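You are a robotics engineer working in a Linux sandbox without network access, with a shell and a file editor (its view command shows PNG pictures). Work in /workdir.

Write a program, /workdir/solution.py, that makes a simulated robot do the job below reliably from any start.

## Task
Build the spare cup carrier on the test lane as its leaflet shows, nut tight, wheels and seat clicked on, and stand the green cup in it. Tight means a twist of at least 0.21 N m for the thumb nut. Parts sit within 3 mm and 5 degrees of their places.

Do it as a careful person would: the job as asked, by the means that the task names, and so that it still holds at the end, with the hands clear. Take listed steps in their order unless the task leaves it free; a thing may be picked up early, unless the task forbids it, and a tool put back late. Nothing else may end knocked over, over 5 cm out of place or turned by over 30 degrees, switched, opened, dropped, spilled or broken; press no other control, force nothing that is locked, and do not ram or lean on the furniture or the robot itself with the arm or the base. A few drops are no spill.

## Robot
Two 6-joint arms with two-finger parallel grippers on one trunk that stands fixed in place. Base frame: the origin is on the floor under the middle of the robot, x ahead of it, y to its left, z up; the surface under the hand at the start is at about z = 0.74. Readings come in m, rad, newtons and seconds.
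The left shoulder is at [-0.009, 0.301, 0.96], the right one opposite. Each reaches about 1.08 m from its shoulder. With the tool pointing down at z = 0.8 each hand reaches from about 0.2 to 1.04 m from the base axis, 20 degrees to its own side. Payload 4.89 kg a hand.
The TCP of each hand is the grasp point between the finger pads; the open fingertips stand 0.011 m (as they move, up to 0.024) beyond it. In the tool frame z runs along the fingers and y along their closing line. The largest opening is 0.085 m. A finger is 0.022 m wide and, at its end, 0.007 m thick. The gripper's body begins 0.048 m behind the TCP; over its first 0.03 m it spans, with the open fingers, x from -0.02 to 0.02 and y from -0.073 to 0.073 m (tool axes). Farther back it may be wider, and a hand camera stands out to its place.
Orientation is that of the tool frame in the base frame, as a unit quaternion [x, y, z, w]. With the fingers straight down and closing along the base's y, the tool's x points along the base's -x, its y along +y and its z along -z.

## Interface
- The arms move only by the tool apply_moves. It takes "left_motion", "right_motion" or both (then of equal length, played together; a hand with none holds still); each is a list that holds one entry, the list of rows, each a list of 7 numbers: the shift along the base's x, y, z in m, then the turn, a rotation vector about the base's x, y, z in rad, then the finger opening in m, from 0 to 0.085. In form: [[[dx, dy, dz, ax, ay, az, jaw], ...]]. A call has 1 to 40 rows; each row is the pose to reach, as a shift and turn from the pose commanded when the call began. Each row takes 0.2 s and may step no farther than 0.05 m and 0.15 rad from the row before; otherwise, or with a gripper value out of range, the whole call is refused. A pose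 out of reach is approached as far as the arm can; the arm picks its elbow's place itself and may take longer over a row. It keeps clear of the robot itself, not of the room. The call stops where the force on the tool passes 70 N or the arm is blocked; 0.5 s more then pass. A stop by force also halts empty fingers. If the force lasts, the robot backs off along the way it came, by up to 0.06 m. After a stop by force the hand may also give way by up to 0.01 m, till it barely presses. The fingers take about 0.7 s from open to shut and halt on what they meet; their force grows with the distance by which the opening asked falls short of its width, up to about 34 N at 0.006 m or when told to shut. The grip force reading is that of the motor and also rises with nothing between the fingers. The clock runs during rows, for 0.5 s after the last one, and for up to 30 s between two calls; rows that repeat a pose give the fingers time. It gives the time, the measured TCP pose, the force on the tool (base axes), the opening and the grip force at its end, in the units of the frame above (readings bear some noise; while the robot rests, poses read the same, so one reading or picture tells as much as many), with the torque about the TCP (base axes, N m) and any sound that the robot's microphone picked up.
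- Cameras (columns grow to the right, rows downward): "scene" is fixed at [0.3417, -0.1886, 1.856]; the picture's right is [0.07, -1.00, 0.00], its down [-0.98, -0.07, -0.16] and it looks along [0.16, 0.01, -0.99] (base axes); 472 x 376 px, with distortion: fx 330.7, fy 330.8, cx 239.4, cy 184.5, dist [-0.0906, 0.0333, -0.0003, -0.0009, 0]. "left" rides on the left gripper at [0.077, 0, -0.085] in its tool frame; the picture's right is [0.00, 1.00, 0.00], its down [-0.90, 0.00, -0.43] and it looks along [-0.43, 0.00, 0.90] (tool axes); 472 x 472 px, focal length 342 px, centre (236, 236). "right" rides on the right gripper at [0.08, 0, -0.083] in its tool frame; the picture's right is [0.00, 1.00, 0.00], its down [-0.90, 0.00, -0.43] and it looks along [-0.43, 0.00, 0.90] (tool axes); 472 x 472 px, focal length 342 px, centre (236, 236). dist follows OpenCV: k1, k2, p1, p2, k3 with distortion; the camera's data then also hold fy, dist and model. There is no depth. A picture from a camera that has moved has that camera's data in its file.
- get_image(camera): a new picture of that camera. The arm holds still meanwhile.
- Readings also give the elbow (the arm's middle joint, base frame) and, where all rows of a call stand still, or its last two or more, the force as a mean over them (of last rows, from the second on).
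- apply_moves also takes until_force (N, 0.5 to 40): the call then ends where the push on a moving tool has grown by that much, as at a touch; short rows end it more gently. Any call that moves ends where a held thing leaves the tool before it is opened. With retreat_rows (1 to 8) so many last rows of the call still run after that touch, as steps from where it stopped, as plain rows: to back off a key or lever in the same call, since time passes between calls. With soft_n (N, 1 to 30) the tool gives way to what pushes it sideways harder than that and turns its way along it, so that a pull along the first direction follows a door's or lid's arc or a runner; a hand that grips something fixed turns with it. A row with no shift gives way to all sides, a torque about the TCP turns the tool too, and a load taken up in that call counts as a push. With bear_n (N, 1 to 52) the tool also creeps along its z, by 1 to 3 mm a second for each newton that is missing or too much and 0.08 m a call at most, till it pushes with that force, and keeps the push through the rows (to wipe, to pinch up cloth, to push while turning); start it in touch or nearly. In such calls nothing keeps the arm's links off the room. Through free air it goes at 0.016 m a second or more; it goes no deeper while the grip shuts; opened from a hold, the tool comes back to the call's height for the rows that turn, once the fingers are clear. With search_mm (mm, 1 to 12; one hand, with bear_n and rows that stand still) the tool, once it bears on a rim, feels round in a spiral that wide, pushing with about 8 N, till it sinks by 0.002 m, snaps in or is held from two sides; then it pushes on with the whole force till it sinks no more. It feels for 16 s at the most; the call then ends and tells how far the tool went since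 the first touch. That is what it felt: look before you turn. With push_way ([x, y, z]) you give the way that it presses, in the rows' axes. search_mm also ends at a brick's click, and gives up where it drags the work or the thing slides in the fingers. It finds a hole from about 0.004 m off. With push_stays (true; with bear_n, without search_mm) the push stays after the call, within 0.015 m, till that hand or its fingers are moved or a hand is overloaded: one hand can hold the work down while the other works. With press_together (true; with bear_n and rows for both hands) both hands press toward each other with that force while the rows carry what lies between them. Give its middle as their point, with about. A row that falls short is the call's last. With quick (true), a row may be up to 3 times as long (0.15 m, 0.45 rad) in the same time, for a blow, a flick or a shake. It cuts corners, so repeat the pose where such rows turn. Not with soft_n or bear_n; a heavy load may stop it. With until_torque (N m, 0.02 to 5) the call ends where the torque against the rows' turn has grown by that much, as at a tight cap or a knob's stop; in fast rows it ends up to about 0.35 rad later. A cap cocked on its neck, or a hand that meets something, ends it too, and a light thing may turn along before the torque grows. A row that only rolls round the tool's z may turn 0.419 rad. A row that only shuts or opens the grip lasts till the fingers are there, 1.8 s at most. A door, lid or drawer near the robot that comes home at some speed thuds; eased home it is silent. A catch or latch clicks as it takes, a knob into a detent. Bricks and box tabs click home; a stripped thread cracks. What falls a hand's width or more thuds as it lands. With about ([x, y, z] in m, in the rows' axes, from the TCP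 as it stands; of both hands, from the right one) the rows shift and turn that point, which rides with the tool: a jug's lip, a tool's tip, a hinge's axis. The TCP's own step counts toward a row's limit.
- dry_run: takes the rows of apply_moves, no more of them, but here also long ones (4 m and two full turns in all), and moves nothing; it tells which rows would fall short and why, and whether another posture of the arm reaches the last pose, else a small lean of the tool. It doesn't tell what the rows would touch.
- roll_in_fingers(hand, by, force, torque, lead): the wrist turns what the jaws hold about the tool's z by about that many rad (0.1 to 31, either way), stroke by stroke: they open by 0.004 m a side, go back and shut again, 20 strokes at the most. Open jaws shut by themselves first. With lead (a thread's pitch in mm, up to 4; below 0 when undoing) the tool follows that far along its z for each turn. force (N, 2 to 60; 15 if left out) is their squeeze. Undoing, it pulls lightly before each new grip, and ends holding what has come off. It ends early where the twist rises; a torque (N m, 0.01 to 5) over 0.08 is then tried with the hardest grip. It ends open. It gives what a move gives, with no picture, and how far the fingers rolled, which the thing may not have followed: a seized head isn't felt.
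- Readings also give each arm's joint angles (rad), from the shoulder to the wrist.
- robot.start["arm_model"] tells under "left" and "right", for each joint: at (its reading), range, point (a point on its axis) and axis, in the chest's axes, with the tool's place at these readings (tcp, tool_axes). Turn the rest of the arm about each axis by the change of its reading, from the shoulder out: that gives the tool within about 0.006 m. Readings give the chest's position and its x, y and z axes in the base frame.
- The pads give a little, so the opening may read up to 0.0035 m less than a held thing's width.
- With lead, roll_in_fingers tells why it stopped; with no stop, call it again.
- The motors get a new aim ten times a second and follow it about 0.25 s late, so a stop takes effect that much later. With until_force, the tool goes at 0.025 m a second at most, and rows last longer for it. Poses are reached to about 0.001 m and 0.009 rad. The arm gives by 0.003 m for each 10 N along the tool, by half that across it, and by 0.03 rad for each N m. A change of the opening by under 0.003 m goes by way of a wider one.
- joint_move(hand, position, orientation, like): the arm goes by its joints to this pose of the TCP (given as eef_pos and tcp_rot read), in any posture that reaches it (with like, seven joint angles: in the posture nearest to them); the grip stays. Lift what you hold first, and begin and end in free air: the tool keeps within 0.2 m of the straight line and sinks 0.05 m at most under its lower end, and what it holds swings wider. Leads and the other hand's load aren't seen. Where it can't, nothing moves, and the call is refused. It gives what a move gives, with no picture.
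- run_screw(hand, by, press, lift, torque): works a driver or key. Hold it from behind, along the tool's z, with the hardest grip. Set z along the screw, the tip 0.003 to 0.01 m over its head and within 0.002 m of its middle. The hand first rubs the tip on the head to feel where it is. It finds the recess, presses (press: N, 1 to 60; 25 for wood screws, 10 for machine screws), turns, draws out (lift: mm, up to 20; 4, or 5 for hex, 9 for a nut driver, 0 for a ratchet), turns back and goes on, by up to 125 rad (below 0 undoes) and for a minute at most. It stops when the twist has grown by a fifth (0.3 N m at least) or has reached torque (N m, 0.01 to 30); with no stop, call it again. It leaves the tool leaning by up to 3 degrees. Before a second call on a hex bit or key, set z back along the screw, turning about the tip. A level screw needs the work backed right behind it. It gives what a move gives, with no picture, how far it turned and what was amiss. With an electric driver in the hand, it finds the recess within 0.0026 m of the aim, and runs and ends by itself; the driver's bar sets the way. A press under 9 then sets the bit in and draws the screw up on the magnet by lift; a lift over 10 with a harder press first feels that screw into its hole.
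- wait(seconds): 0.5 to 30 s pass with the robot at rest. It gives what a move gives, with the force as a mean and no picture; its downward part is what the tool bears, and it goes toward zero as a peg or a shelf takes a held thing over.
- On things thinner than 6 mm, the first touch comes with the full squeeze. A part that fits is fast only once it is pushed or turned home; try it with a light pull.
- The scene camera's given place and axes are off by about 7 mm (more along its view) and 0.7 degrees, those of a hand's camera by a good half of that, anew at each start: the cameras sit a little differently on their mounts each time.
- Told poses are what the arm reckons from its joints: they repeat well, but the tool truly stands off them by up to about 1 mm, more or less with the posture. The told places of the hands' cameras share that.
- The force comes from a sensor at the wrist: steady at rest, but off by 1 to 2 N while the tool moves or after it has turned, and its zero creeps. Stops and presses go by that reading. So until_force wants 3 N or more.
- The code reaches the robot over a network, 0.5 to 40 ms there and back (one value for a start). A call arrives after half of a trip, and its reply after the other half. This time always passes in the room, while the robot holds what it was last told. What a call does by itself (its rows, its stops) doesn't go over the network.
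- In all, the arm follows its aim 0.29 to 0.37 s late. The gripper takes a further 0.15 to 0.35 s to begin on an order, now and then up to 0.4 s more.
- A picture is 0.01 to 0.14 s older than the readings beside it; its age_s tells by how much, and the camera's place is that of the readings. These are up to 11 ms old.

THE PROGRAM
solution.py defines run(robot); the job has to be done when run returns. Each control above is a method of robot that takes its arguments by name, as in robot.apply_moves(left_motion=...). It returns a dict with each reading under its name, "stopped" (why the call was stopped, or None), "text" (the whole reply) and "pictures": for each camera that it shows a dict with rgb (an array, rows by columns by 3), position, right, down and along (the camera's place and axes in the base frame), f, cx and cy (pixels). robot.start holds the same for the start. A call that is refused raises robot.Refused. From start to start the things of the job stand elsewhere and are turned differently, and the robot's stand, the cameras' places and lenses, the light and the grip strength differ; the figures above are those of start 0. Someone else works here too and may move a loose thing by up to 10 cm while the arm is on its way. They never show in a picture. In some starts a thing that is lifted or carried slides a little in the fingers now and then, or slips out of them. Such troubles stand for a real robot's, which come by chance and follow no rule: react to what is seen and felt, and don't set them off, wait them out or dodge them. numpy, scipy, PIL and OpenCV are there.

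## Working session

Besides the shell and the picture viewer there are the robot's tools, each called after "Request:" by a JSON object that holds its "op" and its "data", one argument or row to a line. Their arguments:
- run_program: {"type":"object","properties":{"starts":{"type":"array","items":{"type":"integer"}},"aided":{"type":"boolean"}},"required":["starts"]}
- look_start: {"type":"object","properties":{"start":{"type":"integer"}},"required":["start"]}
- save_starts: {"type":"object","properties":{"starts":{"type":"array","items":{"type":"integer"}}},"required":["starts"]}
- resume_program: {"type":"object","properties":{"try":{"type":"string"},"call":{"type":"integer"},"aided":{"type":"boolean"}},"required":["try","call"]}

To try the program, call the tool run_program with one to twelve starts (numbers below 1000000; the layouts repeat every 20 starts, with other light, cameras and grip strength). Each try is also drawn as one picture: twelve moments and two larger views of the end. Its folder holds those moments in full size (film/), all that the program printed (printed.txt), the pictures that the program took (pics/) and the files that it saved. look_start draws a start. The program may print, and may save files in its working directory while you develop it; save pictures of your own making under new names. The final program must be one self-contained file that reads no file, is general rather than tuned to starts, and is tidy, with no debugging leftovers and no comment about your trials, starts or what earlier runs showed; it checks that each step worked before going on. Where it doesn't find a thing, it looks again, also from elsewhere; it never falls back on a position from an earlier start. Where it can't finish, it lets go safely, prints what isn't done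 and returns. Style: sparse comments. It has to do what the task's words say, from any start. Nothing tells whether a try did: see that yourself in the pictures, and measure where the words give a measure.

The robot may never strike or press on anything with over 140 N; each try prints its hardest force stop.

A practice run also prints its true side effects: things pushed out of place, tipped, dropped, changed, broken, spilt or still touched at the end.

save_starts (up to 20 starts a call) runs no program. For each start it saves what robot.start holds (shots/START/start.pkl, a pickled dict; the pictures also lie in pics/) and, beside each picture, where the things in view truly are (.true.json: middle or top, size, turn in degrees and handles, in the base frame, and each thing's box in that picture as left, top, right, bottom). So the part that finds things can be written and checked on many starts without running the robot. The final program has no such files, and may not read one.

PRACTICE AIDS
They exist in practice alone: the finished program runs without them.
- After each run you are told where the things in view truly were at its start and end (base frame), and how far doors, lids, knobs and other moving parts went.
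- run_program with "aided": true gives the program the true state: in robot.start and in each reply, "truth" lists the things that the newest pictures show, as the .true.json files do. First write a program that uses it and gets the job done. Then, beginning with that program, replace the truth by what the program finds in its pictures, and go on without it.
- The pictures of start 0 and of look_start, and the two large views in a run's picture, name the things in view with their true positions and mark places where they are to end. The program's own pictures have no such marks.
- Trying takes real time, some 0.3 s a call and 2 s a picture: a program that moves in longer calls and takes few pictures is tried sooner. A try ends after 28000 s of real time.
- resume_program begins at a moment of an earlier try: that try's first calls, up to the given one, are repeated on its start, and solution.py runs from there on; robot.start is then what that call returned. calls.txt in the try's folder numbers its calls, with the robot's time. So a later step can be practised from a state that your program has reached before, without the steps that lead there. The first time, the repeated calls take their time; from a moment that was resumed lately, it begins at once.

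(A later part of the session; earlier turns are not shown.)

```bash
cd /workdir; ls; wc -l src/*.py; cat debug_cfg.py; cat build.sh
```

```text
__pycache__
ba0.py
base.py
build.sh
camlib.py
crop.py
debug_cfg.py
dev.py
e2.py
e3.py
e4.py
e5.py
e6.pkl
ed.py
edit1.py
edit2.py
ex1.py
ex2.py
ex3.py
full.py
holds.pkl
lanes.pkl
m1.png
m2.png
meas.npy
meas.py
mont.py
pics
room.py
runs
s.sh
shots
show.py
sol_prev.py
solution.py
src
src_016
src_020
src_026
st.py
start0
sum.py
t1.py
t10.py
t11.py
t12.py
t13.py
t14.py
t15.py
t16.py
t17.py
t18.py
t19.py
t2.py
t20.py
t21.py
t22.py
t23.py
t24.py
t25.py
t26.py
t27.py
t28.py
t29.py
t3.py
t30.py
t31.py
t32.py
t33.py
t34.py
t35.py
t36.py
t37.py
t38.py
t39.py
t4.py
t40.py
t41.py
t42.py
t43.py
t44.py
t5.py
t6.py
t7.py
t8.py
t9.py
tab.py
tri.py
   204 src/a_geom.py
    48 src/b_parts.py
   204 src/c_vision.py
   219 src/d_arm.py
   185 src/e_room.py
   203 src/f_bench.py
   283 src/g_scout.py
   231 src/h_grasps.py
   134 src/i_job.py
   227 src/j_build.py
    10 src/y_run.py
   168 src/z_debug.py
  2116 total
STATE['rng'] = np.random.default_rng(int(abs(STATE['P'].start['left_eef_pos'][0] + STATE['P'].start['right_eef_pos'][1] * 3) * 1e6))
STATE['chance'] = dict(clamp=0.25, sled=0.2, wheel=0.15, seal=0.3, drum=0.35, nut=0.45, weight=0.3, slug=0.3, seat=0.6, cup=0.6)
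#!/bin/bash
# ./build.sh [final]
cd /workdir
if [ "$1" = final ]; then cat src/[a-y]_*.py > solution.py; else cat src/[a-z]_*.py > solution.py; fi
python3 -m py_compile solution.py && wc -l solution.py
```

```bash
cd /workdir; cat src/a_geom.py src/b_parts.py src/c_vision.py
```

```text
"""Builds the spare cup carrier on the test lane and stands the green cup in it."""
import contextlib
import copy
import functools
import heapq
import itertools

import cv2
import numpy as np
from scipy import ndimage
from scipy.optimize import least_squares
from scipy.spatial.transform import Rotation

MM = 0.001
TABLE = 0.74
UP = np.array([0.0, 0.0, 1.0])


def turn(vector):
    return cv2.Rodrigues(np.asarray(vector, float))[0]


def turn_of(matrix):
    return Rotation.from_matrix(matrix).as_rotvec()


def spin(yaw):
    return turn(yaw * UP)


def wrap(angle, period=2 * np.pi):
    return (angle + period / 2) % period - period / 2


def norm(vector):
    return np.linalg.norm(vector, axis=-1)


class Pose:
    def __init__(self, p, R=None):
        self.p = np.array(p, float)
        self.R = np.eye(3) if R is None else R

    def __mul__(self, other):
        return Pose(self(other.p), self.R @ other.R)

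    def __call__(self, points):
        return np.asarray(points) @ self.R.T + self.p

    def inv(self):
        return Pose(-self.p @ self.R, self.R.T)

    def moved(self, shift, rotvec=(0, 0, 0)):
        return Pose(self.p + shift, turn(rotvec) @ self.R)

    def spun(self, yaw):
        return Pose(self.p, self.R @ spin(yaw))

    def at_height(self, z):
        return Pose([*self.p[:2], z], self.R)

    @property
    def yaw(self):
        return np.arctan2(self.R[1, 0], self.R[0, 0])

    @property
    def tilt(self):
        return float(np.arccos(np.clip(self.R[2, 2], -1, 1)))


def circle(centre, radius, z):
    count = int(np.clip(radius / MM * 2.9, 18, 110))
    a = (np.arange(count) + 0.5) * 2 * np.pi / count
    c, s, o = np.cos(a), np.sin(a), np.zeros(count)
    return np.c_[centre[0] + radius * c, centre[1] + radius * s, z + o], np.c_[-s, c, o]


def segment(a, b):
    a, b = np.array(a, float), np.array(b, float)
    count = int(np.clip(norm(b - a) / MM * 0.37, 2, 45))
    k = (np.arange(count)[:, None] + 0.5) / count
    return a + k * (b - a), np.tile((b - a) / norm(b - a), (count, 1))


class Tube:
    """An upright cylinder with a bore, in mm; foot and throat are its radii at the bottom if it tapers."""

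    def __init__(self, r, z0, z1, at=(0, 0), bore=0, foot=None, throat=None, holes=()):
        self.r, self.z0, self.z1, self.bore = r * MM, z0 * MM, z1 * MM, bore * MM
        self.foot, self.throat = (foot or r) * MM, (throat or bore) * MM
        self.at = np.array(at) * MM
        self.holes = np.reshape(holes, (-1, 3)) * MM

    def gap(self, P):
        """Roughly the distance of points from the solid, below zero inside it."""
        z = P[..., 2]
        down = np.clip((self.z1 - z) / (self.z1 - self.z0), 0, 1)
        d = np.hypot(P[..., 0] - self.at[0], P[..., 1] - self.at[1])
        side = d - self.r - (self.foot - self.r) * down
        if self.bore:
            side = np.maximum(side, self.bore + (self.throat - self.bore) * down - d)
        return pierced(self, P, side)

    def outlines(self):
        rims = [circle(self.at, self.r, self.z1), circle(self.at, self.foot, self.z0)]
        if self.bore:
            rims += [circle(self.at, self.bore, self.z1), circle(self.at, self.throat, self.z0)]
        return rims + [circle(h[:2], h[2], self.z1) for h in self.holes]

    def flanks(self, eye):
        away = eye[:2] - self.at
        slope = (self.r - self.foot) / (self.z1 - self.z0)
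        level = self.foot + slope * (eye[2] - self.z0)
        if norm(away) <= 1.3 * abs(level) or self.z1 - self.z0 < 7 * MM:
            return []
        lines = []
        for side in (-1, 1):
            a = np.arctan2(away[1], away[0]) + side * np.arccos(level / norm(away))
            out = np.array([np.cos(a), np.sin(a)])
            lines.append(segment([*(self.at + self.foot * out), self.z0], [*(self.at + self.r * out), self.z1]))
        return lines


class Slab:
    """An upright box given by its half sides, in mm."""

    def __init__(self, hx, hy, z0, z1, at=(0, 0), corner=0, holes=()):
        self.half, self.z0, self.z1 = np.array([hx, hy]) * MM, z0 * MM, z1 * MM
        self.at, self.corner = np.array(at) * MM, corner * MM
        self.holes = np.reshape(holes, (-1, 3)) * MM

    def gap(self, P):
        x = np.abs(P[..., 0] - self.at[0]) - self.half[0] + self.corner
        y = np.abs(P[..., 1] - self.at[1]) - self.half[1] + self.corner
        side = np.hypot(np.maximum(x, 0), np.maximum(y, 0)) + np.minimum(np.maximum(x, y), 0)
        return pierced(self, P, side - self.corner)

    def outlines(self):
        (x, y), (hx, hy), c = self.at, self.half, self.corner
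        lines = [circle(h[:2], h[2], self.z1) for h in self.holes]
        for z in (self.z1, self.z0) if self.z1 - self.z0 > 2 * MM else (self.z1,):
            for s in (-1, 1):
                lines.append(segment([x - hx + c, y + s * hy, z], [x + hx - c, y + s * hy, z]))
                lines.append(segment([x + s * hx, y - hy + c, z], [x + s * hx, y + hy - c, z]))
        return lines

    def flanks(self, eye):
        return []


def pierced(solid, P, side):
    for x, y, r in solid.holes:
        side = np.maximum(side, r - np.hypot(P[..., 0] - x, P[..., 1] - y))
    return np.maximum(side, np.maximum(solid.z0 - P[..., 2], P[..., 2] - solid.z1))


class Shape:
    def __init__(self, *solids, ray_steps=28):
        self.solids, self.ray_steps = solids, ray_steps
        self.rims = [line for s in solids for line in s.outlines()]
        self.points = np.vstack([P for P, _ in self.rims])
        self.low, self.high = self.points[:, 2].min(), self.points[:, 2].max()
        self.tops = [(P, along) for s in solids for P, along in s.outlines()
                     if P[0, 2] == s.z1 and (self.gap(P + 1.5 * MM * UP) > 0.5 * MM).mean() > 0.5]
        self.reach = norm(self.points[:, :2]).max()
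        self.middle, self.size = (self.low + self.high) / 2 * UP, max(self.reach, (self.high - self.low) / 2)
        self.end_for_end = Pose(2 * self.middle, turn([np.pi, 0, 0]))
        self.round = all(isinstance(s, Tube) and not s.at.any() and not len(s.holes) for s in solids)

    def gap(self, P):
        return np.min([s.gap(P) for s in self.solids], axis=0)

    def skin(self):
        """Points all over the surface, about 1 mm apart."""
        axes = [np.arange(low, high + MM, MM) for low, high in zip(self.points.min(axis=0), self.points.max(axis=0))]
        grid = np.stack(np.meshgrid(*axes), axis=-1)
        return grid[np.abs(self.gap(grid) + 0.3 * MM) < 0.6 * MM]

    def resting(self, tilt):
        """The pose in which it lies on a level surface when tipped this far, with its middle over the origin."""
        R = turn([tilt, 0, 0])
        return Pose([0, -R[1] @ self.middle, -(self.points @ R[2]).min()], R)

    def hides(self, P, eye):
        """Which points this shape hides from the eye, all in its own frame."""
        ray = eye - P
        ray /= norm(ray)[:, None]
        ball = np.hypot(self.reach, (self.high - self.low) / 2)
        along = np.sum((self.middle - P) * ray, axis=1)
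        chord = np.sqrt(np.maximum(ball ** 2 - norm(self.middle - P) ** 2 + along ** 2, 0))
        first, last = np.maximum(along - chord, 0), along + chord
        rise = np.where(np.abs(ray[:, 2]) < 1e-6, 1e-6, ray[:, 2])
        ends = np.sort(np.c_[self.low - P[:, 2], self.high - P[:, 2]] / rise[:, None], axis=1)
        first, last = np.maximum(first, ends[:, 0]), np.minimum(last, ends[:, 1])
        hidden = last > first
        if hidden.any():
            t = first[hidden, None] + (last - first)[hidden, None] * np.linspace(0.02, 0.98, self.ray_steps)
            hidden[hidden] = (self.gap(P[hidden, None] + t[..., None] * ray[hidden, None]) < -0.2 * MM).any(axis=1)
        return hidden

    def edges(self, eye):
        lines = self.rims + [line for s in self.solids for line in s.flanks(eye)]
        return np.vstack([p for p, _ in lines]), np.vstack([t for _, t in lines])


SIDES = (-1, 1)
CORNERS = [(60 * a, 50 * b) for a in SIDES for b in SIDES]
SHAPES = {
    'lane': Shape(Slab(112.5, 67, 0, 13.6),
                  *[Slab(112.5, 5, 14, 23.7, (0, 40 * s)) for s in SIDES],
                  *[Slab(112.5, 2, 14, 35, (0, 65 * s)) for s in SIDES],
                  Slab(112.3, 16, 13, 14.4),
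                  *[Tube(2.8, 14.4, 20, (14 * s, 0)) for s in SIDES],
                  *[Slab(9.2, 11.3, 0, 3.5, (121.7 * s, 0)) for s in SIDES]),
    'clamp': Shape(Slab(45, 13, 0, 9.8, corner=4, holes=[(14 * s, 0, 3.7) for s in SIDES]),
                   *[Tube(5, 9.8, 41.8, (33 * s, 0)) for s in SIDES]),
    'sled': Shape(Slab(69.5, 59.5, 0, 6.4, corner=9, holes=[(33 * s, 0, 5.7) for s in SIDES]),
                  Tube(44.1, 6.4, 8, bore=42.6), Tube(8, 6.6, 27.3), Tube(3.4, 27.3, 41),
                  *[Tube(2.9, 6.6, 19, at) for at in CORNERS]),
    'wheel': Shape(Tube(10.8, 0.7, 13.8, bore=3.7)),
    'seal': Shape(Tube(56.9, 0.3, 4.9, bore=45)),
    'drum': Shape(Tube(60.8, 0.8, 37.8, bore=56.8),
                  Tube(56.8, 0, 4.3, bore=8.5, holes=[(33 * s, 0, 5.8) for s in SIDES]),
                  Tube(12.7, 4.5, 17.8, bore=8.5),
                  *[Tube(10.4, 4.3, 9.8, (0, 38 * s), bore=8) for s in SIDES]),
    'nut': Shape(Tube(13.5, 0.4, 14, bore=4.6)),
    'weight': Shape(Tube(12.2, 0.2, 21.8, bore=6.1)),
    'slug': Shape(Tube(6.9, 0.6, 25.9)),
    'seat': Shape(Tube(56, 0, 6), Tube(60.8, 6, 7.7), Tube(46, 10.7, 28, bore=35.5, foot=47.5, throat=33.9)),
    'cup': Shape(Tube(44.7, 103.4, 105.4, bore=42.1), Tube(42.7, 0, 103.4, bore=41.8, foot=29.6, throat=28.7),
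                 ray_steps=110),
    'rest': Shape(*[Slab(5, 52.5, 0, 9.7, (25 * s, 0)) for s in SIDES], Slab(20, 5, 0, 6)),
    'leaflet': Shape(Slab(155, 210, -1, 0, (155, 0))),
}


def fingertip(jaw):
    """How far the fingertips stand beyond the TCP."""
    return np.sqrt((57.15 * MM) ** 2 - (jaw / 2 - 5.5 * MM) ** 2) - 32.85 * MM


def finger_sections(jaw, side):
    """Cross-sections of one finger and its links from the tip back, as corners in the tool frame."""
    tip, face = fingertip(jaw) / MM, jaw / 2 / MM
    inward = face - 6
    cuts = [(tip, 11, face, face + 7.5), (tip - 12, 11, face, face + 11), (tip - 37, 11, face, face + 14),
            (tip - 39, 14, face, face + 15), (tip - 45, 14, face, face + 28),
            (tip - 53, 14, face - 0.15 * inward, face + 33), (tip - 60, 19.5, face - 0.3 * inward, min(face + 40, 73)),
            (-78, 20, 6, 73)]
    return np.array([[(x, side * a, z), (x, side * b, z), (-x, side * b, z), (-x, side * a, z)]
                     for z, x, a, b in cuts]) * MM


def camera_pose(picture):
    axes = np.array([picture['right'], picture['down'], picture['along']]).T
    return Pose(picture['position'], Rotation.from_matrix(axes).as_matrix())


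class View:
    """One picture of a hand's camera, with its edges."""

    def __init__(self, picture, arm):
        self.reported, self.arm, self.jaw = camera_pose(picture), arm, arm.width
        self.f, self.centre = picture['f'], np.array([picture['cx'], picture['cy']]) - 0.5
        rgb = np.asarray(picture['rgb'], np.float32)[..., :3]
        self.log = cv2.GaussianBlur(np.log(rgb + 12), (0, 0), 0.6)
        smooth = cv2.GaussianBlur(self.log, (0, 0), 0.6)
        slope = cv2.Sobel(smooth, -1, 1, 0, scale=1 / 8) + 1j * cv2.Sobel(smooth, -1, 0, 1, scale=1 / 8)
        doubled = np.mean(slope ** 2, axis=2)
        size = np.sqrt(np.abs(doubled))
        grain = cv2.medianBlur(np.clip(size * 2000, 0, 255).astype(np.uint8), 31) / np.float32(2000)
        grain = np.hypot(np.minimum(grain, 0.03), 0.004)
        crest = np.maximum(size - 0.8 * cv2.GaussianBlur(size, (0, 0), 2.5), 0) ** 2
        self.lines = np.complex64(doubled / (size ** 2 + 1e-12) * crest / (crest + (1.5 * grain) ** 2))
        self.grain = np.float16(grain)
        self.light = np.float16(np.clip(cv2.GaussianBlur(rgb.mean(axis=2), (0, 0), 4) / 50, 0.1, 1))
        self.free = self.beside_fingers()

    @property
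    def told(self):
        return Pose(self.reported.p + self.arm.offset, self.reported.R)

    @property
    def pose(self):
        return self.told * self.arm.mount_error

    @property
    def tool(self):
        return self.told * self.arm.mount.inv()

    def pixels(self, P):
        q = self.pose.inv()(P)
        return q[..., :2] / np.maximum(q[..., 2:], 0.01) * self.f + self.centre

    def beside_fingers(self):
        free = np.zeros(self.light.shape, np.uint8)
        free[2:-25, 2:-2] = 1
        for side in SIDES:
            cuts = self.pixels(self.tool(finger_sections(self.jaw, side))).round().astype(np.int32)
            for pair in zip(cuts, cuts[1:]):
                cv2.fillConvexPoly(free, cv2.convexHull(np.vstack(pair)), 0)
        return cv2.erode(free, np.ones((7, 7) if self.arm.calibrated else (25, 9), np.uint8))

    def at(self, image, uv):
        col = np.clip(np.rint(uv[..., 0]).astype(int), 0, image.shape[1] - 1)
        row = np.clip(np.rint(uv[..., 1]).astype(int), 0, image.shape[0] - 1)
        return image[row, col]

    def sees(self, P, others=()):
        seen = self.at(self.free, self.pixels(P)) > 0
        for shape, pose in others:
            if seen.any():
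                seen[seen] = ~shape.hides(pose.inv()(P[seen]), pose.inv()(self.pose.p))
        return seen

    def edges(self, shape, pose, others=()):
        """The visible edge points of a shape, with their pixels and their normals in the picture."""
        P, along = shape.edges(pose.inv()(self.pose.p))
        P, along = pose(P), along @ pose.R.T
        seen = self.sees(P, [(shape, pose), *others])
        P, uv = P[seen], self.pixels(P[seen])
        way = self.pixels(P + 1e-4 * along[seen]) - uv
        return P, uv, way[:, ::-1] * [-1, 1] / norm(way)[:, None]

    def seek(self, uv, normal, span):
        """How far along each normal the picture's edge lies, and how clear it is."""
        steps = np.arange(-span - 1, span + 1.01, 0.5)
        along = normal[:, ::-1] * [-1, 1]
        profile = 0
        for aside in (-1.5, 0, 1.5):
            grid = uv[:, None] + steps[:, None] * normal[:, None] + aside * along[:, None]
            profile = profile + cv2.remap(self.log, grid.astype(np.float32), None, cv2.INTER_CUBIC) / 3
        slope, steps = norm(profile[:, 2:] - profile[:, :-2]), steps[2:-2]
        before, here, after = slope[:, :-2], slope[:, 1:-1], slope[:, 2:]
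        merit = ((here >= after) & (here > before)) * np.minimum(here, 0.5) * np.exp(-1.4 * (steps / span) ** 2)
        best = np.arange(len(uv)), merit.argmax(axis=1)
        a, b, c = before[best], here[best], after[best]
        shift = steps[best[1]] + np.clip(0.25 * (a - c) / np.minimum(a - 2 * b + c, -1e-6), -0.5, 0.5)
        return shift, (merit[best] > 0) * b ** 2 / (b ** 2 + 0.08 ** 2 + (5 * self.at(self.grain, uv)) ** 2)

    def discount(self, bodies, backdrop):
        """Dims the edges that known things account for, and all those within the backdrop's corners."""
        known = np.zeros_like(self.lines)
        stamp = np.array(list(itertools.product(np.arange(-3, 3.1, 0.7), np.arange(-5, 5.1, 0.7)))) @ [1, 1j]
        for body in bodies:
            _, uv, normal = self.edges(*body, [other for other in bodies if other is not body])
            normal = (normal @ [1, 1j])[:, None]
            spots = (uv @ [1, 1j])[:, None] + normal * stamp
            rows, cols = (np.clip(np.rint(k).astype(int), 0, size - 1)
                          for k, size in zip((spots.imag, spots.real), known.shape))
            known[rows, cols] = normal ** 2
        dim = np.uint8((self.lines * known.conj()).real > 0.7 * np.abs(self.lines))
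        ahead = backdrop[self.pose.inv()(backdrop)[:, 2] > 0.03]
        if len(ahead) > 2:
            cv2.fillConvexPoly(dim, cv2.convexHull(np.int32(self.pixels(ahead))), 1)
        self.lines[dim > 0] *= 0.3

    def plan_lines(self):
        """Edge directions as they would run on a level plane, and how much each pixel counts."""
        rows, cols = np.indices(self.light.shape, np.float32)
        angle = np.angle(self.lines) / 2
        c, s = np.cos(angle), np.sin(angle)
        lean = -(c * (cols - self.centre[0]) + s * (rows - self.centre[1])) / self.f
        normal = np.dstack([c, s, lean]) @ self.pose.R[:2].T
        lines = np.abs(self.lines) * np.exp(2j * np.arctan2(normal[..., 1], normal[..., 0]))
        weight = self.free * np.float32(self.light)
        return np.dstack([lines.real * weight, lines.imag * weight, weight]).astype(np.float32)


def support(shape, pose, views, others=(), shifts=np.zeros((1, 3))):
    """For each shift of the shape, how well the pictures show its edges (1 at best)."""
    total, count = np.zeros(len(shifts)), np.full(len(shifts), 3.0)
    for view in views:
        P, _, normal = view.edges(shape, pose, others)
        uv = view.pixels(P + shifts[:, None])
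        weight = view.at(view.free, uv) * np.float32(view.at(view.light, uv))
        chamfer = (0.35 * MM * view.f / norm(P - view.pose.p))[:, None] * normal
        agreement = [(view.at(view.lines, uv + k * chamfer) * (normal @ [1, -1j]) ** 2).real for k in (-1, 0, 1)]
        total += np.sum(weight * np.max(agreement, axis=0), axis=1)
        count += weight.sum(axis=1)
    return total / count


def fit(shape, pose, views, loose, others=(), spans=(3, 2.5, 2, 1.5, 1.5), axes=np.eye(3), prior=None):
    """Moves a shape onto the pictures' edges; loose tells how far it may shift and turn about the axes."""
    frame = np.kron(np.eye(2), axes)
    stiffness = frame @ np.diag(1 / np.square(loose)) @ frame.T
    prior = prior or pose
    for span in spans:
        H, g = stiffness.copy(), stiffness @ np.r_[prior.p - pose.p, turn_of(prior.R @ pose.R.T)]
        for view in views:
            P, uv, normal = view.edges(shape, pose, others)
            if len(P) < 4:
                continue
            shift, weight = view.seek(uv, normal, span)
            weight *= 0.4 / (1 + (shift / (0.4 * span)) ** 2)
            q = view.pose.inv()(P)
            pull = np.c_[normal, -np.sum(normal * q[:, :2], axis=1) / q[:, 2]] * view.f / q[:, 2:] @ view.pose.R.T
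            J = np.c_[pull, np.cross(P - pose.p, pull)]
            H += J.T @ (J * weight[:, None])
            g += J.T @ (weight * shift)
        step = np.linalg.solve(H, g)
        pose = pose.moved(step[:3], step[3:])
    return pose, H


class Plan:
    """The edges of several pictures laid over each other on level planes."""

    def __init__(self, views, low, high, cell):
        self.views = [(view, view.plan_lines()) for view in views]
        self.low, self.cell = np.array(low, float), cell
        self.size = np.ceil((np.array(high) - low) / cell).astype(int)
        self.levels = {}

    def level(self, z):
        if z not in self.levels:
            total = np.zeros((*self.size, 3), np.float32)
            for view, lines in self.views:
                if view.pose.p[2] < z + 0.04:
                    continue
                camera = np.array([[view.f, 0, view.centre[0]], [0, view.f, view.centre[1]], [0, 0, 1]])
                plane = np.c_[[0, self.cell, 0], [self.cell, 0, 0], np.r_[self.low, z] - view.pose.p]
                warp = camera @ view.pose.R.T @ plane
                blurred = cv2.GaussianBlur(lines, (0, 0), 0.4 * self.cell * view.f / abs(plane[2, 2]))
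                ahead = np.add.outer(warp[2, 1] * np.arange(self.size[0]), warp[2, 0] * np.arange(self.size[1]))
                total += (ahead + warp[2, 2] > 0)[..., None] * cv2.warpPerspective(
                    blurred, warp, tuple(self.size[::-1]), flags=cv2.INTER_LINEAR | cv2.WARP_INVERSE_MAP)
            self.levels[z] = total / np.maximum(total[..., 2:], 0.5)
        return self.levels[z]

    def match(self, rims, base, yaw):
        """How well level rims, turned by yaw, fit the edges at each place."""
        reach = int(max(norm(P[:, :2]).max() for P, _ in rims) / self.cell) + 2
        stamps = {}
        for P, along in rims:
            stamp = stamps.setdefault(round(base + P[0, 2], 3), np.zeros((2 * reach + 1,) * 2 + (3,), np.float32))
            cells = np.rint(P @ spin(yaw).T / self.cell).astype(int) + reach
            doubled = -((along[:, 0] + 1j * along[:, 1]) * np.exp(1j * yaw)) ** 2
            np.add.at(stamp, (cells[:, 0], cells[:, 1]), np.c_[doubled.real, doubled.imag, np.ones(len(P))])
        real, imag, seen = (sum(cv2.filter2D(self.level(z)[..., k], -1, stamp[..., k], borderType=cv2.BORDER_CONSTANT)
                                for z, stamp in stamps.items()) for k in range(3))
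        return (real + imag) / np.maximum(seen, 0.6 * sum(len(P) for P, _ in rims))

    def search(self, rims, base, yaws, count, apart):
        """The best few places for level rims."""
        best, turned = np.full(self.size, -1.0), np.zeros(self.size)
        for yaw in yaws:
            score = self.match(rims, base, yaw)
            turned[score > best] = yaw
            best = np.maximum(best, score)
        peaks = np.argwhere((best == ndimage.maximum_filter(best, int(apart / self.cell) | 1)) & (best > 0.1))
        peaks = sorted(map(tuple, peaks), key=lambda cell: -best[cell])[:count]
        return [(best[cell], Pose([*(self.low + self.cell * np.array(cell)), base], spin(turned[cell])))
                for cell in peaks]
```

```bash
cd /workdir; cat src/d_arm.py src/e_room.py
```

```text
class Trouble(Exception):
    """Something went otherwise than planned."""


class Misplaced(Trouble):
    """A part is not where it was taken to be."""

    def __init__(self, thing, why='is not where it was seen'):
        super().__init__(f'the {thing.kind} {why}')
        self.thing = thing


class UpsideDown(Trouble):
    """A part that looks the same both ways up does not take hold."""


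class Failure(Exception):
    """The job cannot go on."""


OPEN = 0.085
DOWN = np.diag([-1.0, 1.0, -1.0])
BALL = np.array([way for way in itertools.product((-1, 0, 1), repeat=3) if np.abs(way).sum() in (1, 3)], float)
BALL /= norm(BALL)[:, None]
TRUNK = np.array(list(itertools.product([0.11], np.linspace(-0.42, 0.42, 13), (0.8, 0.88, 0.96))))


def attitude(yaw, lean=0.0, roll=0.0):
    """The tool pointing down, leant about its closing line (camera up) and rolled across it."""
    return spin(yaw) @ turn([roll, 0, 0]) @ turn([0, lean, 0]) @ DOWN


def swing_and_yaw(R):
    axis = np.cross(-UP, R[:, 2])
    swing = axis / max(norm(axis), 1e-9) * np.arctan2(norm(axis), -R[2, 2])
    return swing, Pose((0, 0, 0), turn(-swing) @ R @ DOWN).yaw


def straight(start, end, step=0.04):
    shift, rotvec = end.p - start.p, turn_of(end.R @ start.R.T)
    count = int(max(1, np.ceil(norm(shift) / step), np.ceil(norm(rotvec) / 0.1)))
    return [start.moved(shift * k / count, rotvec * k / count) for k in range(1, count + 1)]


def sweep(start, end, laps, timing, bows=(0, 0), step=0.035):
    """A way, straight or bowed aside, on which the tool turns early, evenly or late, with some extra laps of yaw."""
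    (swing0, yaw0), (swing1, yaw1) = swing_and_yaw(start.R), swing_and_yaw(end.R)
    yaw = wrap(yaw1 - yaw0) + 2 * np.pi * laps
    aside = np.cross(UP, end.p - start.p)
    guides = np.linspace(start.p, end.p, 4) + np.outer([0, *bows, 0], aside / max(norm(aside), 1e-9))
    share = 1.0 if timing == 0 else 0.5
    count = max(1, 3 * norm(np.diff(guides, axis=0)).max() / step, (abs(yaw) + norm(swing1 - swing0)) / 0.13 / share)
    poses = []
    for k in np.linspace(0, 1, int(np.ceil(count)) + 1)[1:]:
        done = np.clip((k - 0.5 * (timing > 0)) / share, 0, 1)
        R = turn(swing0 + done * (swing1 - swing0)) @ attitude(yaw0 + done * yaw)
        poses.append(Pose([(1 - k) ** 3, 3 * k * (1 - k) ** 2, 3 * k ** 2 * (1 - k), k ** 3] @ guides, R))
    return poses


@functools.lru_cache(None)
def hand_points(jaw_mm):
    """Points on the fingers, and on the rest of the gripper, in the tool frame."""
    points = []
    for side in SIDES:
        cuts = finger_sections(jaw_mm * MM, side)
        for low, high in zip(cuts, cuts[1:]):
            for k in np.arange(0, 1, 4 * MM / (low[0, 2] - high[0, 2])):
                a, b, c, d = low + k * (high - low)
                for s, t in itertools.product(np.linspace(0, 1, 3), np.linspace(0, 1, 7)):
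                    if s != 0.5 or t in (0, 1) or not points or (k == 0 and low is cuts[0]):
                        points.append((a + s * (b - a)) * (1 - t) + (d + s * (c - d)) * t)
    palm = [(x, y, -48) for x in (-20, 0, 20) for y in np.linspace(-40, 40, 7)]
    body = [(r * np.cos(a), r * np.sin(a), z) for r, z in ((30, -66), (40, -78), (43, -90), (43, -110), (43, -135))
            for a in np.linspace(0, 2 * np.pi, 14, endpoint=False)]
    camera = [np.add(at, radius * BALL) for at, radius in (((50, 0, -105), 18), ((84, 0, -97), 26))]
    return np.array(points), np.vstack([palm, body, *camera]) * MM


def hand_outline(jaw, load=None):
    """A few points on the fingers and on what they hold, in the tool frame."""
    fingers, rest = hand_points(round(jaw / MM))
    return np.vstack([fingers[::9], rest[:21], *([] if load is None else [load[::3]])])


class Arm:
    def __init__(self, robot, side):
        self.robot, self.side = robot, side
        self.inward = 1 if side == 'right' else -1
        self.base = np.add(robot.start['chest position'], robot.start['arm_model'][side]['point'][0])
        self.offset, self.snaps = np.zeros(3), 0
        self.load, self.in_hand, self.holds, self.held_width = None, None, False, 0
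        self.note(robot.start)
        self.jaw = OPEN
        self.calibrated, self.mount_error = False, Pose((0, 0, 0))
        self.mount = self.pose.inv() * camera_pose(robot.start['pictures'][side])
        self.home = Pose(self.base + [0.29, 0.08 * self.inward - 0.04, 0.1], attitude(0))
        self.keep_off = TRUNK

    def note(self, reply):
        side = self.side
        turned = Rotation.from_quat(reply[side + '_tcp_rot']).as_matrix()
        self.pose = self.aim = Pose(reply[side + '_eef_pos'] + self.offset, turned)
        self.width, self.stopped, self.text = reply[side + '_grip_width'], reply['stopped'] or '', reply['text']
        self.holds &= self.width > self.held_width - 2.5 * MM and 'left the tool' not in self.stopped
        self.snaps += any(line.startswith('heard') and 'snap' in line for line in self.text.splitlines())

    def take(self, thing, in_hand):
        self.load, self.in_hand, self.holds, self.held_width = thing, in_hand, True, self.width

    def unload(self):
        """Takes note that the load is no longer in the hand."""
        self.load.pose = self.pose * self.in_hand
        self.load, self.holds = None, False

    def check_grip(self):
        if not self.holds:
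            raise Trouble(f'the {self.load.kind} has slipped out of the fingers')

    @property
    def load_points(self):
        return self.load and self.in_hand(self.load.shape.points)

    def load_above(self, goal):
        return self.pose(self.in_hand.p)[2] - goal.p[2]

    @property
    def outline(self):
        return hand_outline(max(self.jaw, self.width), self.load_points)

    def rebase(self, offset):
        self.offset, self.base = offset, self.base + offset
        self.pose = self.aim = self.aim.moved(offset)

    def look(self):
        return View(self.robot.get_image(camera=self.side)['pictures'][self.side], self)

    def play(self, poses, **options):
        """Runs poses as the rows of one call and tells whether it came to their end."""
        rows = [[*map(float, pose.p - self.aim.p), *map(float, turn_of(pose.R @ self.aim.R.T)), float(self.jaw)]
                for pose in poses]
        self.note(self.robot.apply_moves(**{self.side + '_motion': [rows]}, **options))
        if 'out of reach' in self.text:
            self.stopped = self.stopped or 'out of reach'
        if not self.stopped and 'bear_n' not in options:
            lag = self.pose.p - poses[-1].p, turn_of(self.pose.R @ poses[-1].R.T)
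            share = 0.4 if norm(lag[0]) < 1.5 * MM and norm(lag[1]) < 0.02 else 0
            self.aim = poses[-1].moved(share * lag[0], share * lag[1])
        return not self.stopped

    def follow(self, poses, **options):
        while poses:
            angles = [norm(turn_of(pose.R @ self.aim.R.T)) for pose in poses[:40]]
            count = next((k for k, angle in enumerate(angles) if angle > 1.9), len(angles))
            if not self.play(poses[:count], **options):
                return False
            poses = poses[count:]
        return True

    def move(self, poses):
        goal = poses[-1]
        if self.follow(poses) and norm(self.pose.p - goal.p) > 1.2 * MM:
            if self.play([self.aim] * 3) and norm(self.pose.p - goal.p) > 1.2 * MM:
                self.aim = self.pose
                self.follow(straight(self.aim, goal))
        if self.stopped or norm(self.pose.p - goal.p) > 5 * MM:
            self.aim = self.pose
            raise Trouble(f'the {self.side} arm did not get through ({self.stopped})')

    def feel(self, goal, force, step=2 * MM):
        """Moves to the goal until something is touched, and tells whether that happened."""
        return not self.follow(straight(self.aim, goal, step), until_force=force)

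    def press(self, force, **options):
        """Pushes straight down and ends barely touching."""
        if self.play([self.aim] * 8, bear_n=force, push_way=[0, 0, -1], **options):
            self.feel(self.aim.moved(-6 * MM * UP), 3, step=MM)

    def screw(self, angle, pitch, **options):
        self.note(self.robot.roll_in_fingers(hand=self.side, by=angle, lead=np.sign(angle) * pitch, **options))
        self.jaw = self.width

    def withdraw(self, pose):
        self.move(straight(self.aim, pose, 0.012))

    def grip(self, jaw):
        self.jaw = jaw
        self.play([self.aim])

    def joints(self, pose):
        """The elbow and wrist points and the last joint's angle for a tool pose, or None out of reach."""
        third = pose.p - 0.242 * pose.R[:, 2]
        x, y = (third - self.base)[:2]
        if np.hypot(x, y) < 0.25:
            return None
        heading = np.arctan2(y, x) - self.inward * np.arcsin(0.134 / np.hypot(x, y))
        ahead, across = spin(heading).T[:2]
        axis = np.cross(pose.R[:, 2], across)
        if norm(axis) < 0.35:
            return None
        axis /= norm(axis)
        second = third - 0.1 * axis
        first = second - self.inward * 0.127 * across
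        out, up = (first - self.base) @ ahead, first[2] - self.base[2]
        stretch = np.hypot(out, up)
        twist = np.arctan2(np.cross(axis, pose.R[:, 0]) @ pose.R[:, 2], -axis @ pose.R[:, 0])
        if not 0.18 < stretch < 0.811 or abs(twist) > 2.98:
            return None
        rise = np.arctan2(up, out) + np.arccos((0.425 ** 2 + stretch ** 2 - 0.392 ** 2) / (0.85 * stretch))
        elbow = self.base + 0.425 * (np.cos(rise) * ahead + np.sin(rise) * UP)
        spine = [elbow + k * (first - elbow) for k in np.linspace(0, 1, 7)]
        spine += [(first + second) / 2, second, second - 0.015 * axis, third, third - 0.015 * pose.R[:, 2],
                  third + 0.06 * pose.R[:, 2]]
        folded = (norm(spine[:7] - pose([0, 0, -0.1])) < 0.132).any()
        if folded or (norm(self.keep_off[:, None] - [*spine, pose([0, 0, -0.06]), pose(self.mount.p)]) < 0.14).any():
            return None
        return np.array(spine), twist, stretch


TOPPLED = 0.7
CLEARANCE = 9 * MM
WALL = 4.0


class Thing:
    def __init__(self, kind, pose, askew=False, has_fallen=False):
        self.kind, self.shape, self.pose = kind, SHAPES[kind], pose
        self.askew, self.has_fallen, self.fixed = askew, has_fallen, False

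    @property
    def toppled(self):
        return self.pose.tilt > TOPPLED

    @property
    def body(self):
        return self.shape, self.pose

    @property
    def points(self):
        return self.pose(self.shape.points)

    @property
    def middle(self):
        return self.pose(self.shape.middle)

    def gaps(self, other):
        return other.shape.gap(other.pose.inv()(self.points))

    def overlaps(self, other):
        a, b = (cv2.convexHull(np.float32(thing.points[:, :2] / MM)) for thing in (self, other))
        return cv2.intersectConvexConvex(a, b)[0] > 0.3 * min(cv2.contourArea(a), cv2.contourArea(b))


class Relief:
    """Height maps of all that stands in the room, widened by several margins."""
    LOW, SIZE = np.array([-0.1, -0.95]), (1500, 1800)

    def __init__(self, things, walls, leaflet, headroom):
        height = np.full(self.SIZE, TABLE, np.float32)
        for thing in things:
            if thing.pose.tilt < 0.02:
                self.draw(height, thing, hollow=True)
            else:
                skin = thing.pose(thing.shape.skin)
                np.maximum.at(height, self.indices(skin), skin[:, 2])
        for point, outward in walls:
            along = np.cross(UP, outward)
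            self.fill(height, [point + a * along + b * outward for a in (-3, 3) for b in (-8 * MM, 3)], WALL)
        if leaflet is not None:
            half = leaflet.shape.solids[0].half
            for up in np.arange(0, 2 * half[0], 5 * MM):
                strip = leaflet.pose([(up + a, s * (half[1] + 6 * MM), 0) for a in (-5 * MM, 0.1) for s in SIDES])
                self.fill(height, strip, leaflet.pose([up + 10 * MM, 0, 0])[2])
        self.bare = height
        self.close = cv2.dilate(height, cv2.getStructuringElement(cv2.MORPH_CROSS, (3, 3)))
        height = np.maximum(height, np.float32(TABLE + headroom))  # for parts whose places are not known
        self.easy = cv2.dilate(height, cv2.getStructuringElement(cv2.MORPH_ELLIPSE, (9, 9)))
        for thing in things:
            self.draw(height, thing, hollow=False)
        self.wide = cv2.dilate(height, np.ones((19, 19), np.uint8))
        walled = height > WALL / 2
        self.roomy = np.maximum(cv2.dilate(np.where(walled, 0, height), np.ones((29, 29), np.uint8)), self.easy)
        self.aloft = self.roomy.copy()
        for thing in things:
            if not thing.fixed:  # someone may have moved it since it was seen
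                self.fill(self.aloft, circle(thing.pose.p, thing.shape.reach + 0.11, 0)[0], thing.points[:, 2].max())

    def cells(self, P):
        return (np.asarray(P)[..., :2] - self.LOW) / MM

    def indices(self, P):
        cells = np.clip(np.rint(self.cells(P)).astype(int), 0, np.subtract(self.SIZE, 1))
        return cells[..., 0], cells[..., 1]

    def fill(self, height, outline, z, hole=None):
        cells = self.cells(outline)
        low = np.clip(np.floor(cells.min(axis=0)).astype(int), 0, self.SIZE)
        high = np.clip(np.ceil(cells.max(axis=0)).astype(int) + 1, 0, self.SIZE)
        if (high <= low).any():
            return
        mask = np.zeros(high - low, np.uint8)
        for points, value in ((outline, 1), (hole, 0)):
            if points is not None:
                corners = np.rint((self.cells(points) - low)[:, ::-1] * 8).astype(np.int32)
                cv2.fillConvexPoly(mask, cv2.convexHull(corners), value, shift=3)
        patch = height[low[0]:high[0], low[1]:high[1]]
        patch[mask > 0] = np.maximum(patch[mask > 0], z)

    def draw(self, height, thing, hollow):
        for solid in thing.shape.solids:
            outline = thing.pose(np.vstack([P for P, _ in solid.outlines()]))
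            bore = getattr(solid, 'bore', 0) * hollow
            hole = thing.pose(circle(solid.at, bore - 0.5 * MM, solid.z1)[0]) if bore > 0.02 else None
            self.fill(height, outline, outline[:, 2].max(), hole)

    def above(self, height, P):
        return np.min(P[..., 2] - height[self.indices(P)])

    def admits(self, arm, pose, jaw, snug=False):
        """What it costs to have the hand at this pose, or None where it cannot be; snug allows a small margin."""
        joints = arm.joints(pose)
        if joints is None or self.above(self.wide, joints[0][:, None] + 0.052 * BALL) < 5 * MM:
            return None
        fingers, rest = map(pose, hand_points(round(jaw / MM)))
        if self.above(self.close, fingers) < 0.3 * MM:
            return None
        cramped, hemmed = self.above(self.easy, fingers) < 0.3 * MM, self.above(self.wide, rest) < 3 * MM
        if hemmed and (not snug or self.above(self.easy, rest) < MM):
            return None
        return 0.6 * cramped + 2.5 * hemmed + 20 * max(joints[2] - 0.79, 0) + max(abs(joints[1]) - 2.5, 0)

    def lets_pass(self, arm, poses, hand=None):
        """Whether the arm is free at these poses and, if the hand's outline is given, that is above everything."""
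        rest, last = hand_points(round(OPEN / MM))[1], None
        for pose in poses:
            joints = arm.joints(pose)
            if joints is None or (last is not None and abs(joints[1] - last) > 1):
                return False
            last = joints[1]
            if self.above(self.easy, np.vstack([*(joints[0][:, None] + 0.05 * BALL), pose(rest)])) < 0:
                return False
            if hand is not None and (self.above(self.aloft, pose(hand)) < 12 * MM
                                     or self.above(self.aloft, pose(rest)) < 5 * MM):
                return False
        return True

    def tops_out(self, arm, pose, hand):
        """Whether the hand can go straight up from a pose till it is above everything."""
        raised = (pose.moved(z * UP) for z in np.arange(0, 0.3, 0.015))
        free = itertools.takewhile(lambda above: self.lets_pass(arm, [above]), raised)
        return any(self.lets_pass(arm, [above], hand) for above in free)

    def way_out(self, arm, start, hand):
        """Poses that lead inward, back and toward upright from where the hand cannot go straight up."""
        if self.tops_out(arm, start, hand):
            return []
        swing, back = swing_and_yaw(start.R)[0], (arm.base - start.p) / norm(arm.base - start.p)
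        ways, least = (np.array([-0.4, arm.inward, 1]), back + 0.3 * UP), min(self.above(self.bare, start(hand)), 0)
        for far, way, righting in itertools.product((0.012, 0.025, 0.05, 0.1), ways, (0, 0.5, 1)):
            poses = straight(start, start.moved(far * way, -righting * swing), 0.012)
            if self.tops_out(arm, poses[-1], hand) and all(self.above(self.bare, p(hand)) >= least for p in poses):
                return poses
        return []

    def way(self, arm, start, goal, hand):
        """Poses that lead up, over everything and down to the goal, or None."""
        lowest = min(start.p[2], goal.p[2])
        for level in np.arange(lowest, max(start.p[2], goal.p[2], 1.0) + 0.02, 0.015):
            a, b = (pose.at_height(max(level, pose.p[2])) for pose in (start, goal))
            if not (self.lets_pass(arm, [a], hand) and self.lets_pass(arm, [b], hand)):
                continue
            up = straight(start, a, 0.025) if a.p[2] > start.p[2] else []
            down = straight(b, goal, 0.025) if b.p[2] > goal.p[2] else []
            if not (self.lets_pass(arm, [*up, a]) and self.lets_pass(arm, [b, *down])):
                break
            for timing, laps in itertools.product((0, -1, 1), (0, -1, 1)):
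                over = sweep(a, b, laps, timing)
                if len(over) < 110 and self.lets_pass(arm, [a, *over], hand):
                    return up + over + down
        return None

    def low_way(self, arm, start, goal):
        """Poses that carry a load round things and no higher than it must be, so that it cannot fall far."""
        points = np.vstack([arm.outline, hand_points(round(OPEN / MM))[1]])
        floor = TABLE + start.p[2] - start(points)[:, 2].min()
        for timing, laps in itertools.product((0, -1, 1), (0, -1, 1)):
            if laps and abs(wrap(swing_and_yaw(goal.R)[1] - swing_and_yaw(start.R)[1]) + 2 * np.pi * laps) > 6:
                continue
            options = []
            for bows in itertools.product((0, -0.07, 0.07, -0.15, 0.15, -0.26, 0.26), repeat=2):
                poses = [start, *sweep(start, goal, laps, timing, bows, step=0.016)]
                need = np.array([pose.p[2] + CLEARANCE - self.above(self.roomy, pose(points)) for pose in poses])
                need[[0, -1]] = np.maximum(need[[0, -1]], [start.p[2], goal.p[2]])
                rows = np.arange(len(poses))
                heights = np.max(need - 0.02 * np.abs(rows[:, None] - rows), axis=1)
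                if heights.max() < 1.05:
                    options.append((np.sum(heights - floor + 3 * MM), list(map(Pose.at_height, poses, heights))))
            for _, over in sorted(options, key=lambda option: option[0])[:12]:
                poses = straight(start, over[0], 0.02) + over[1:] + straight(over[-1], goal, 0.02)
                if self.lets_pass(arm, poses):
                    return poses
        return None
```

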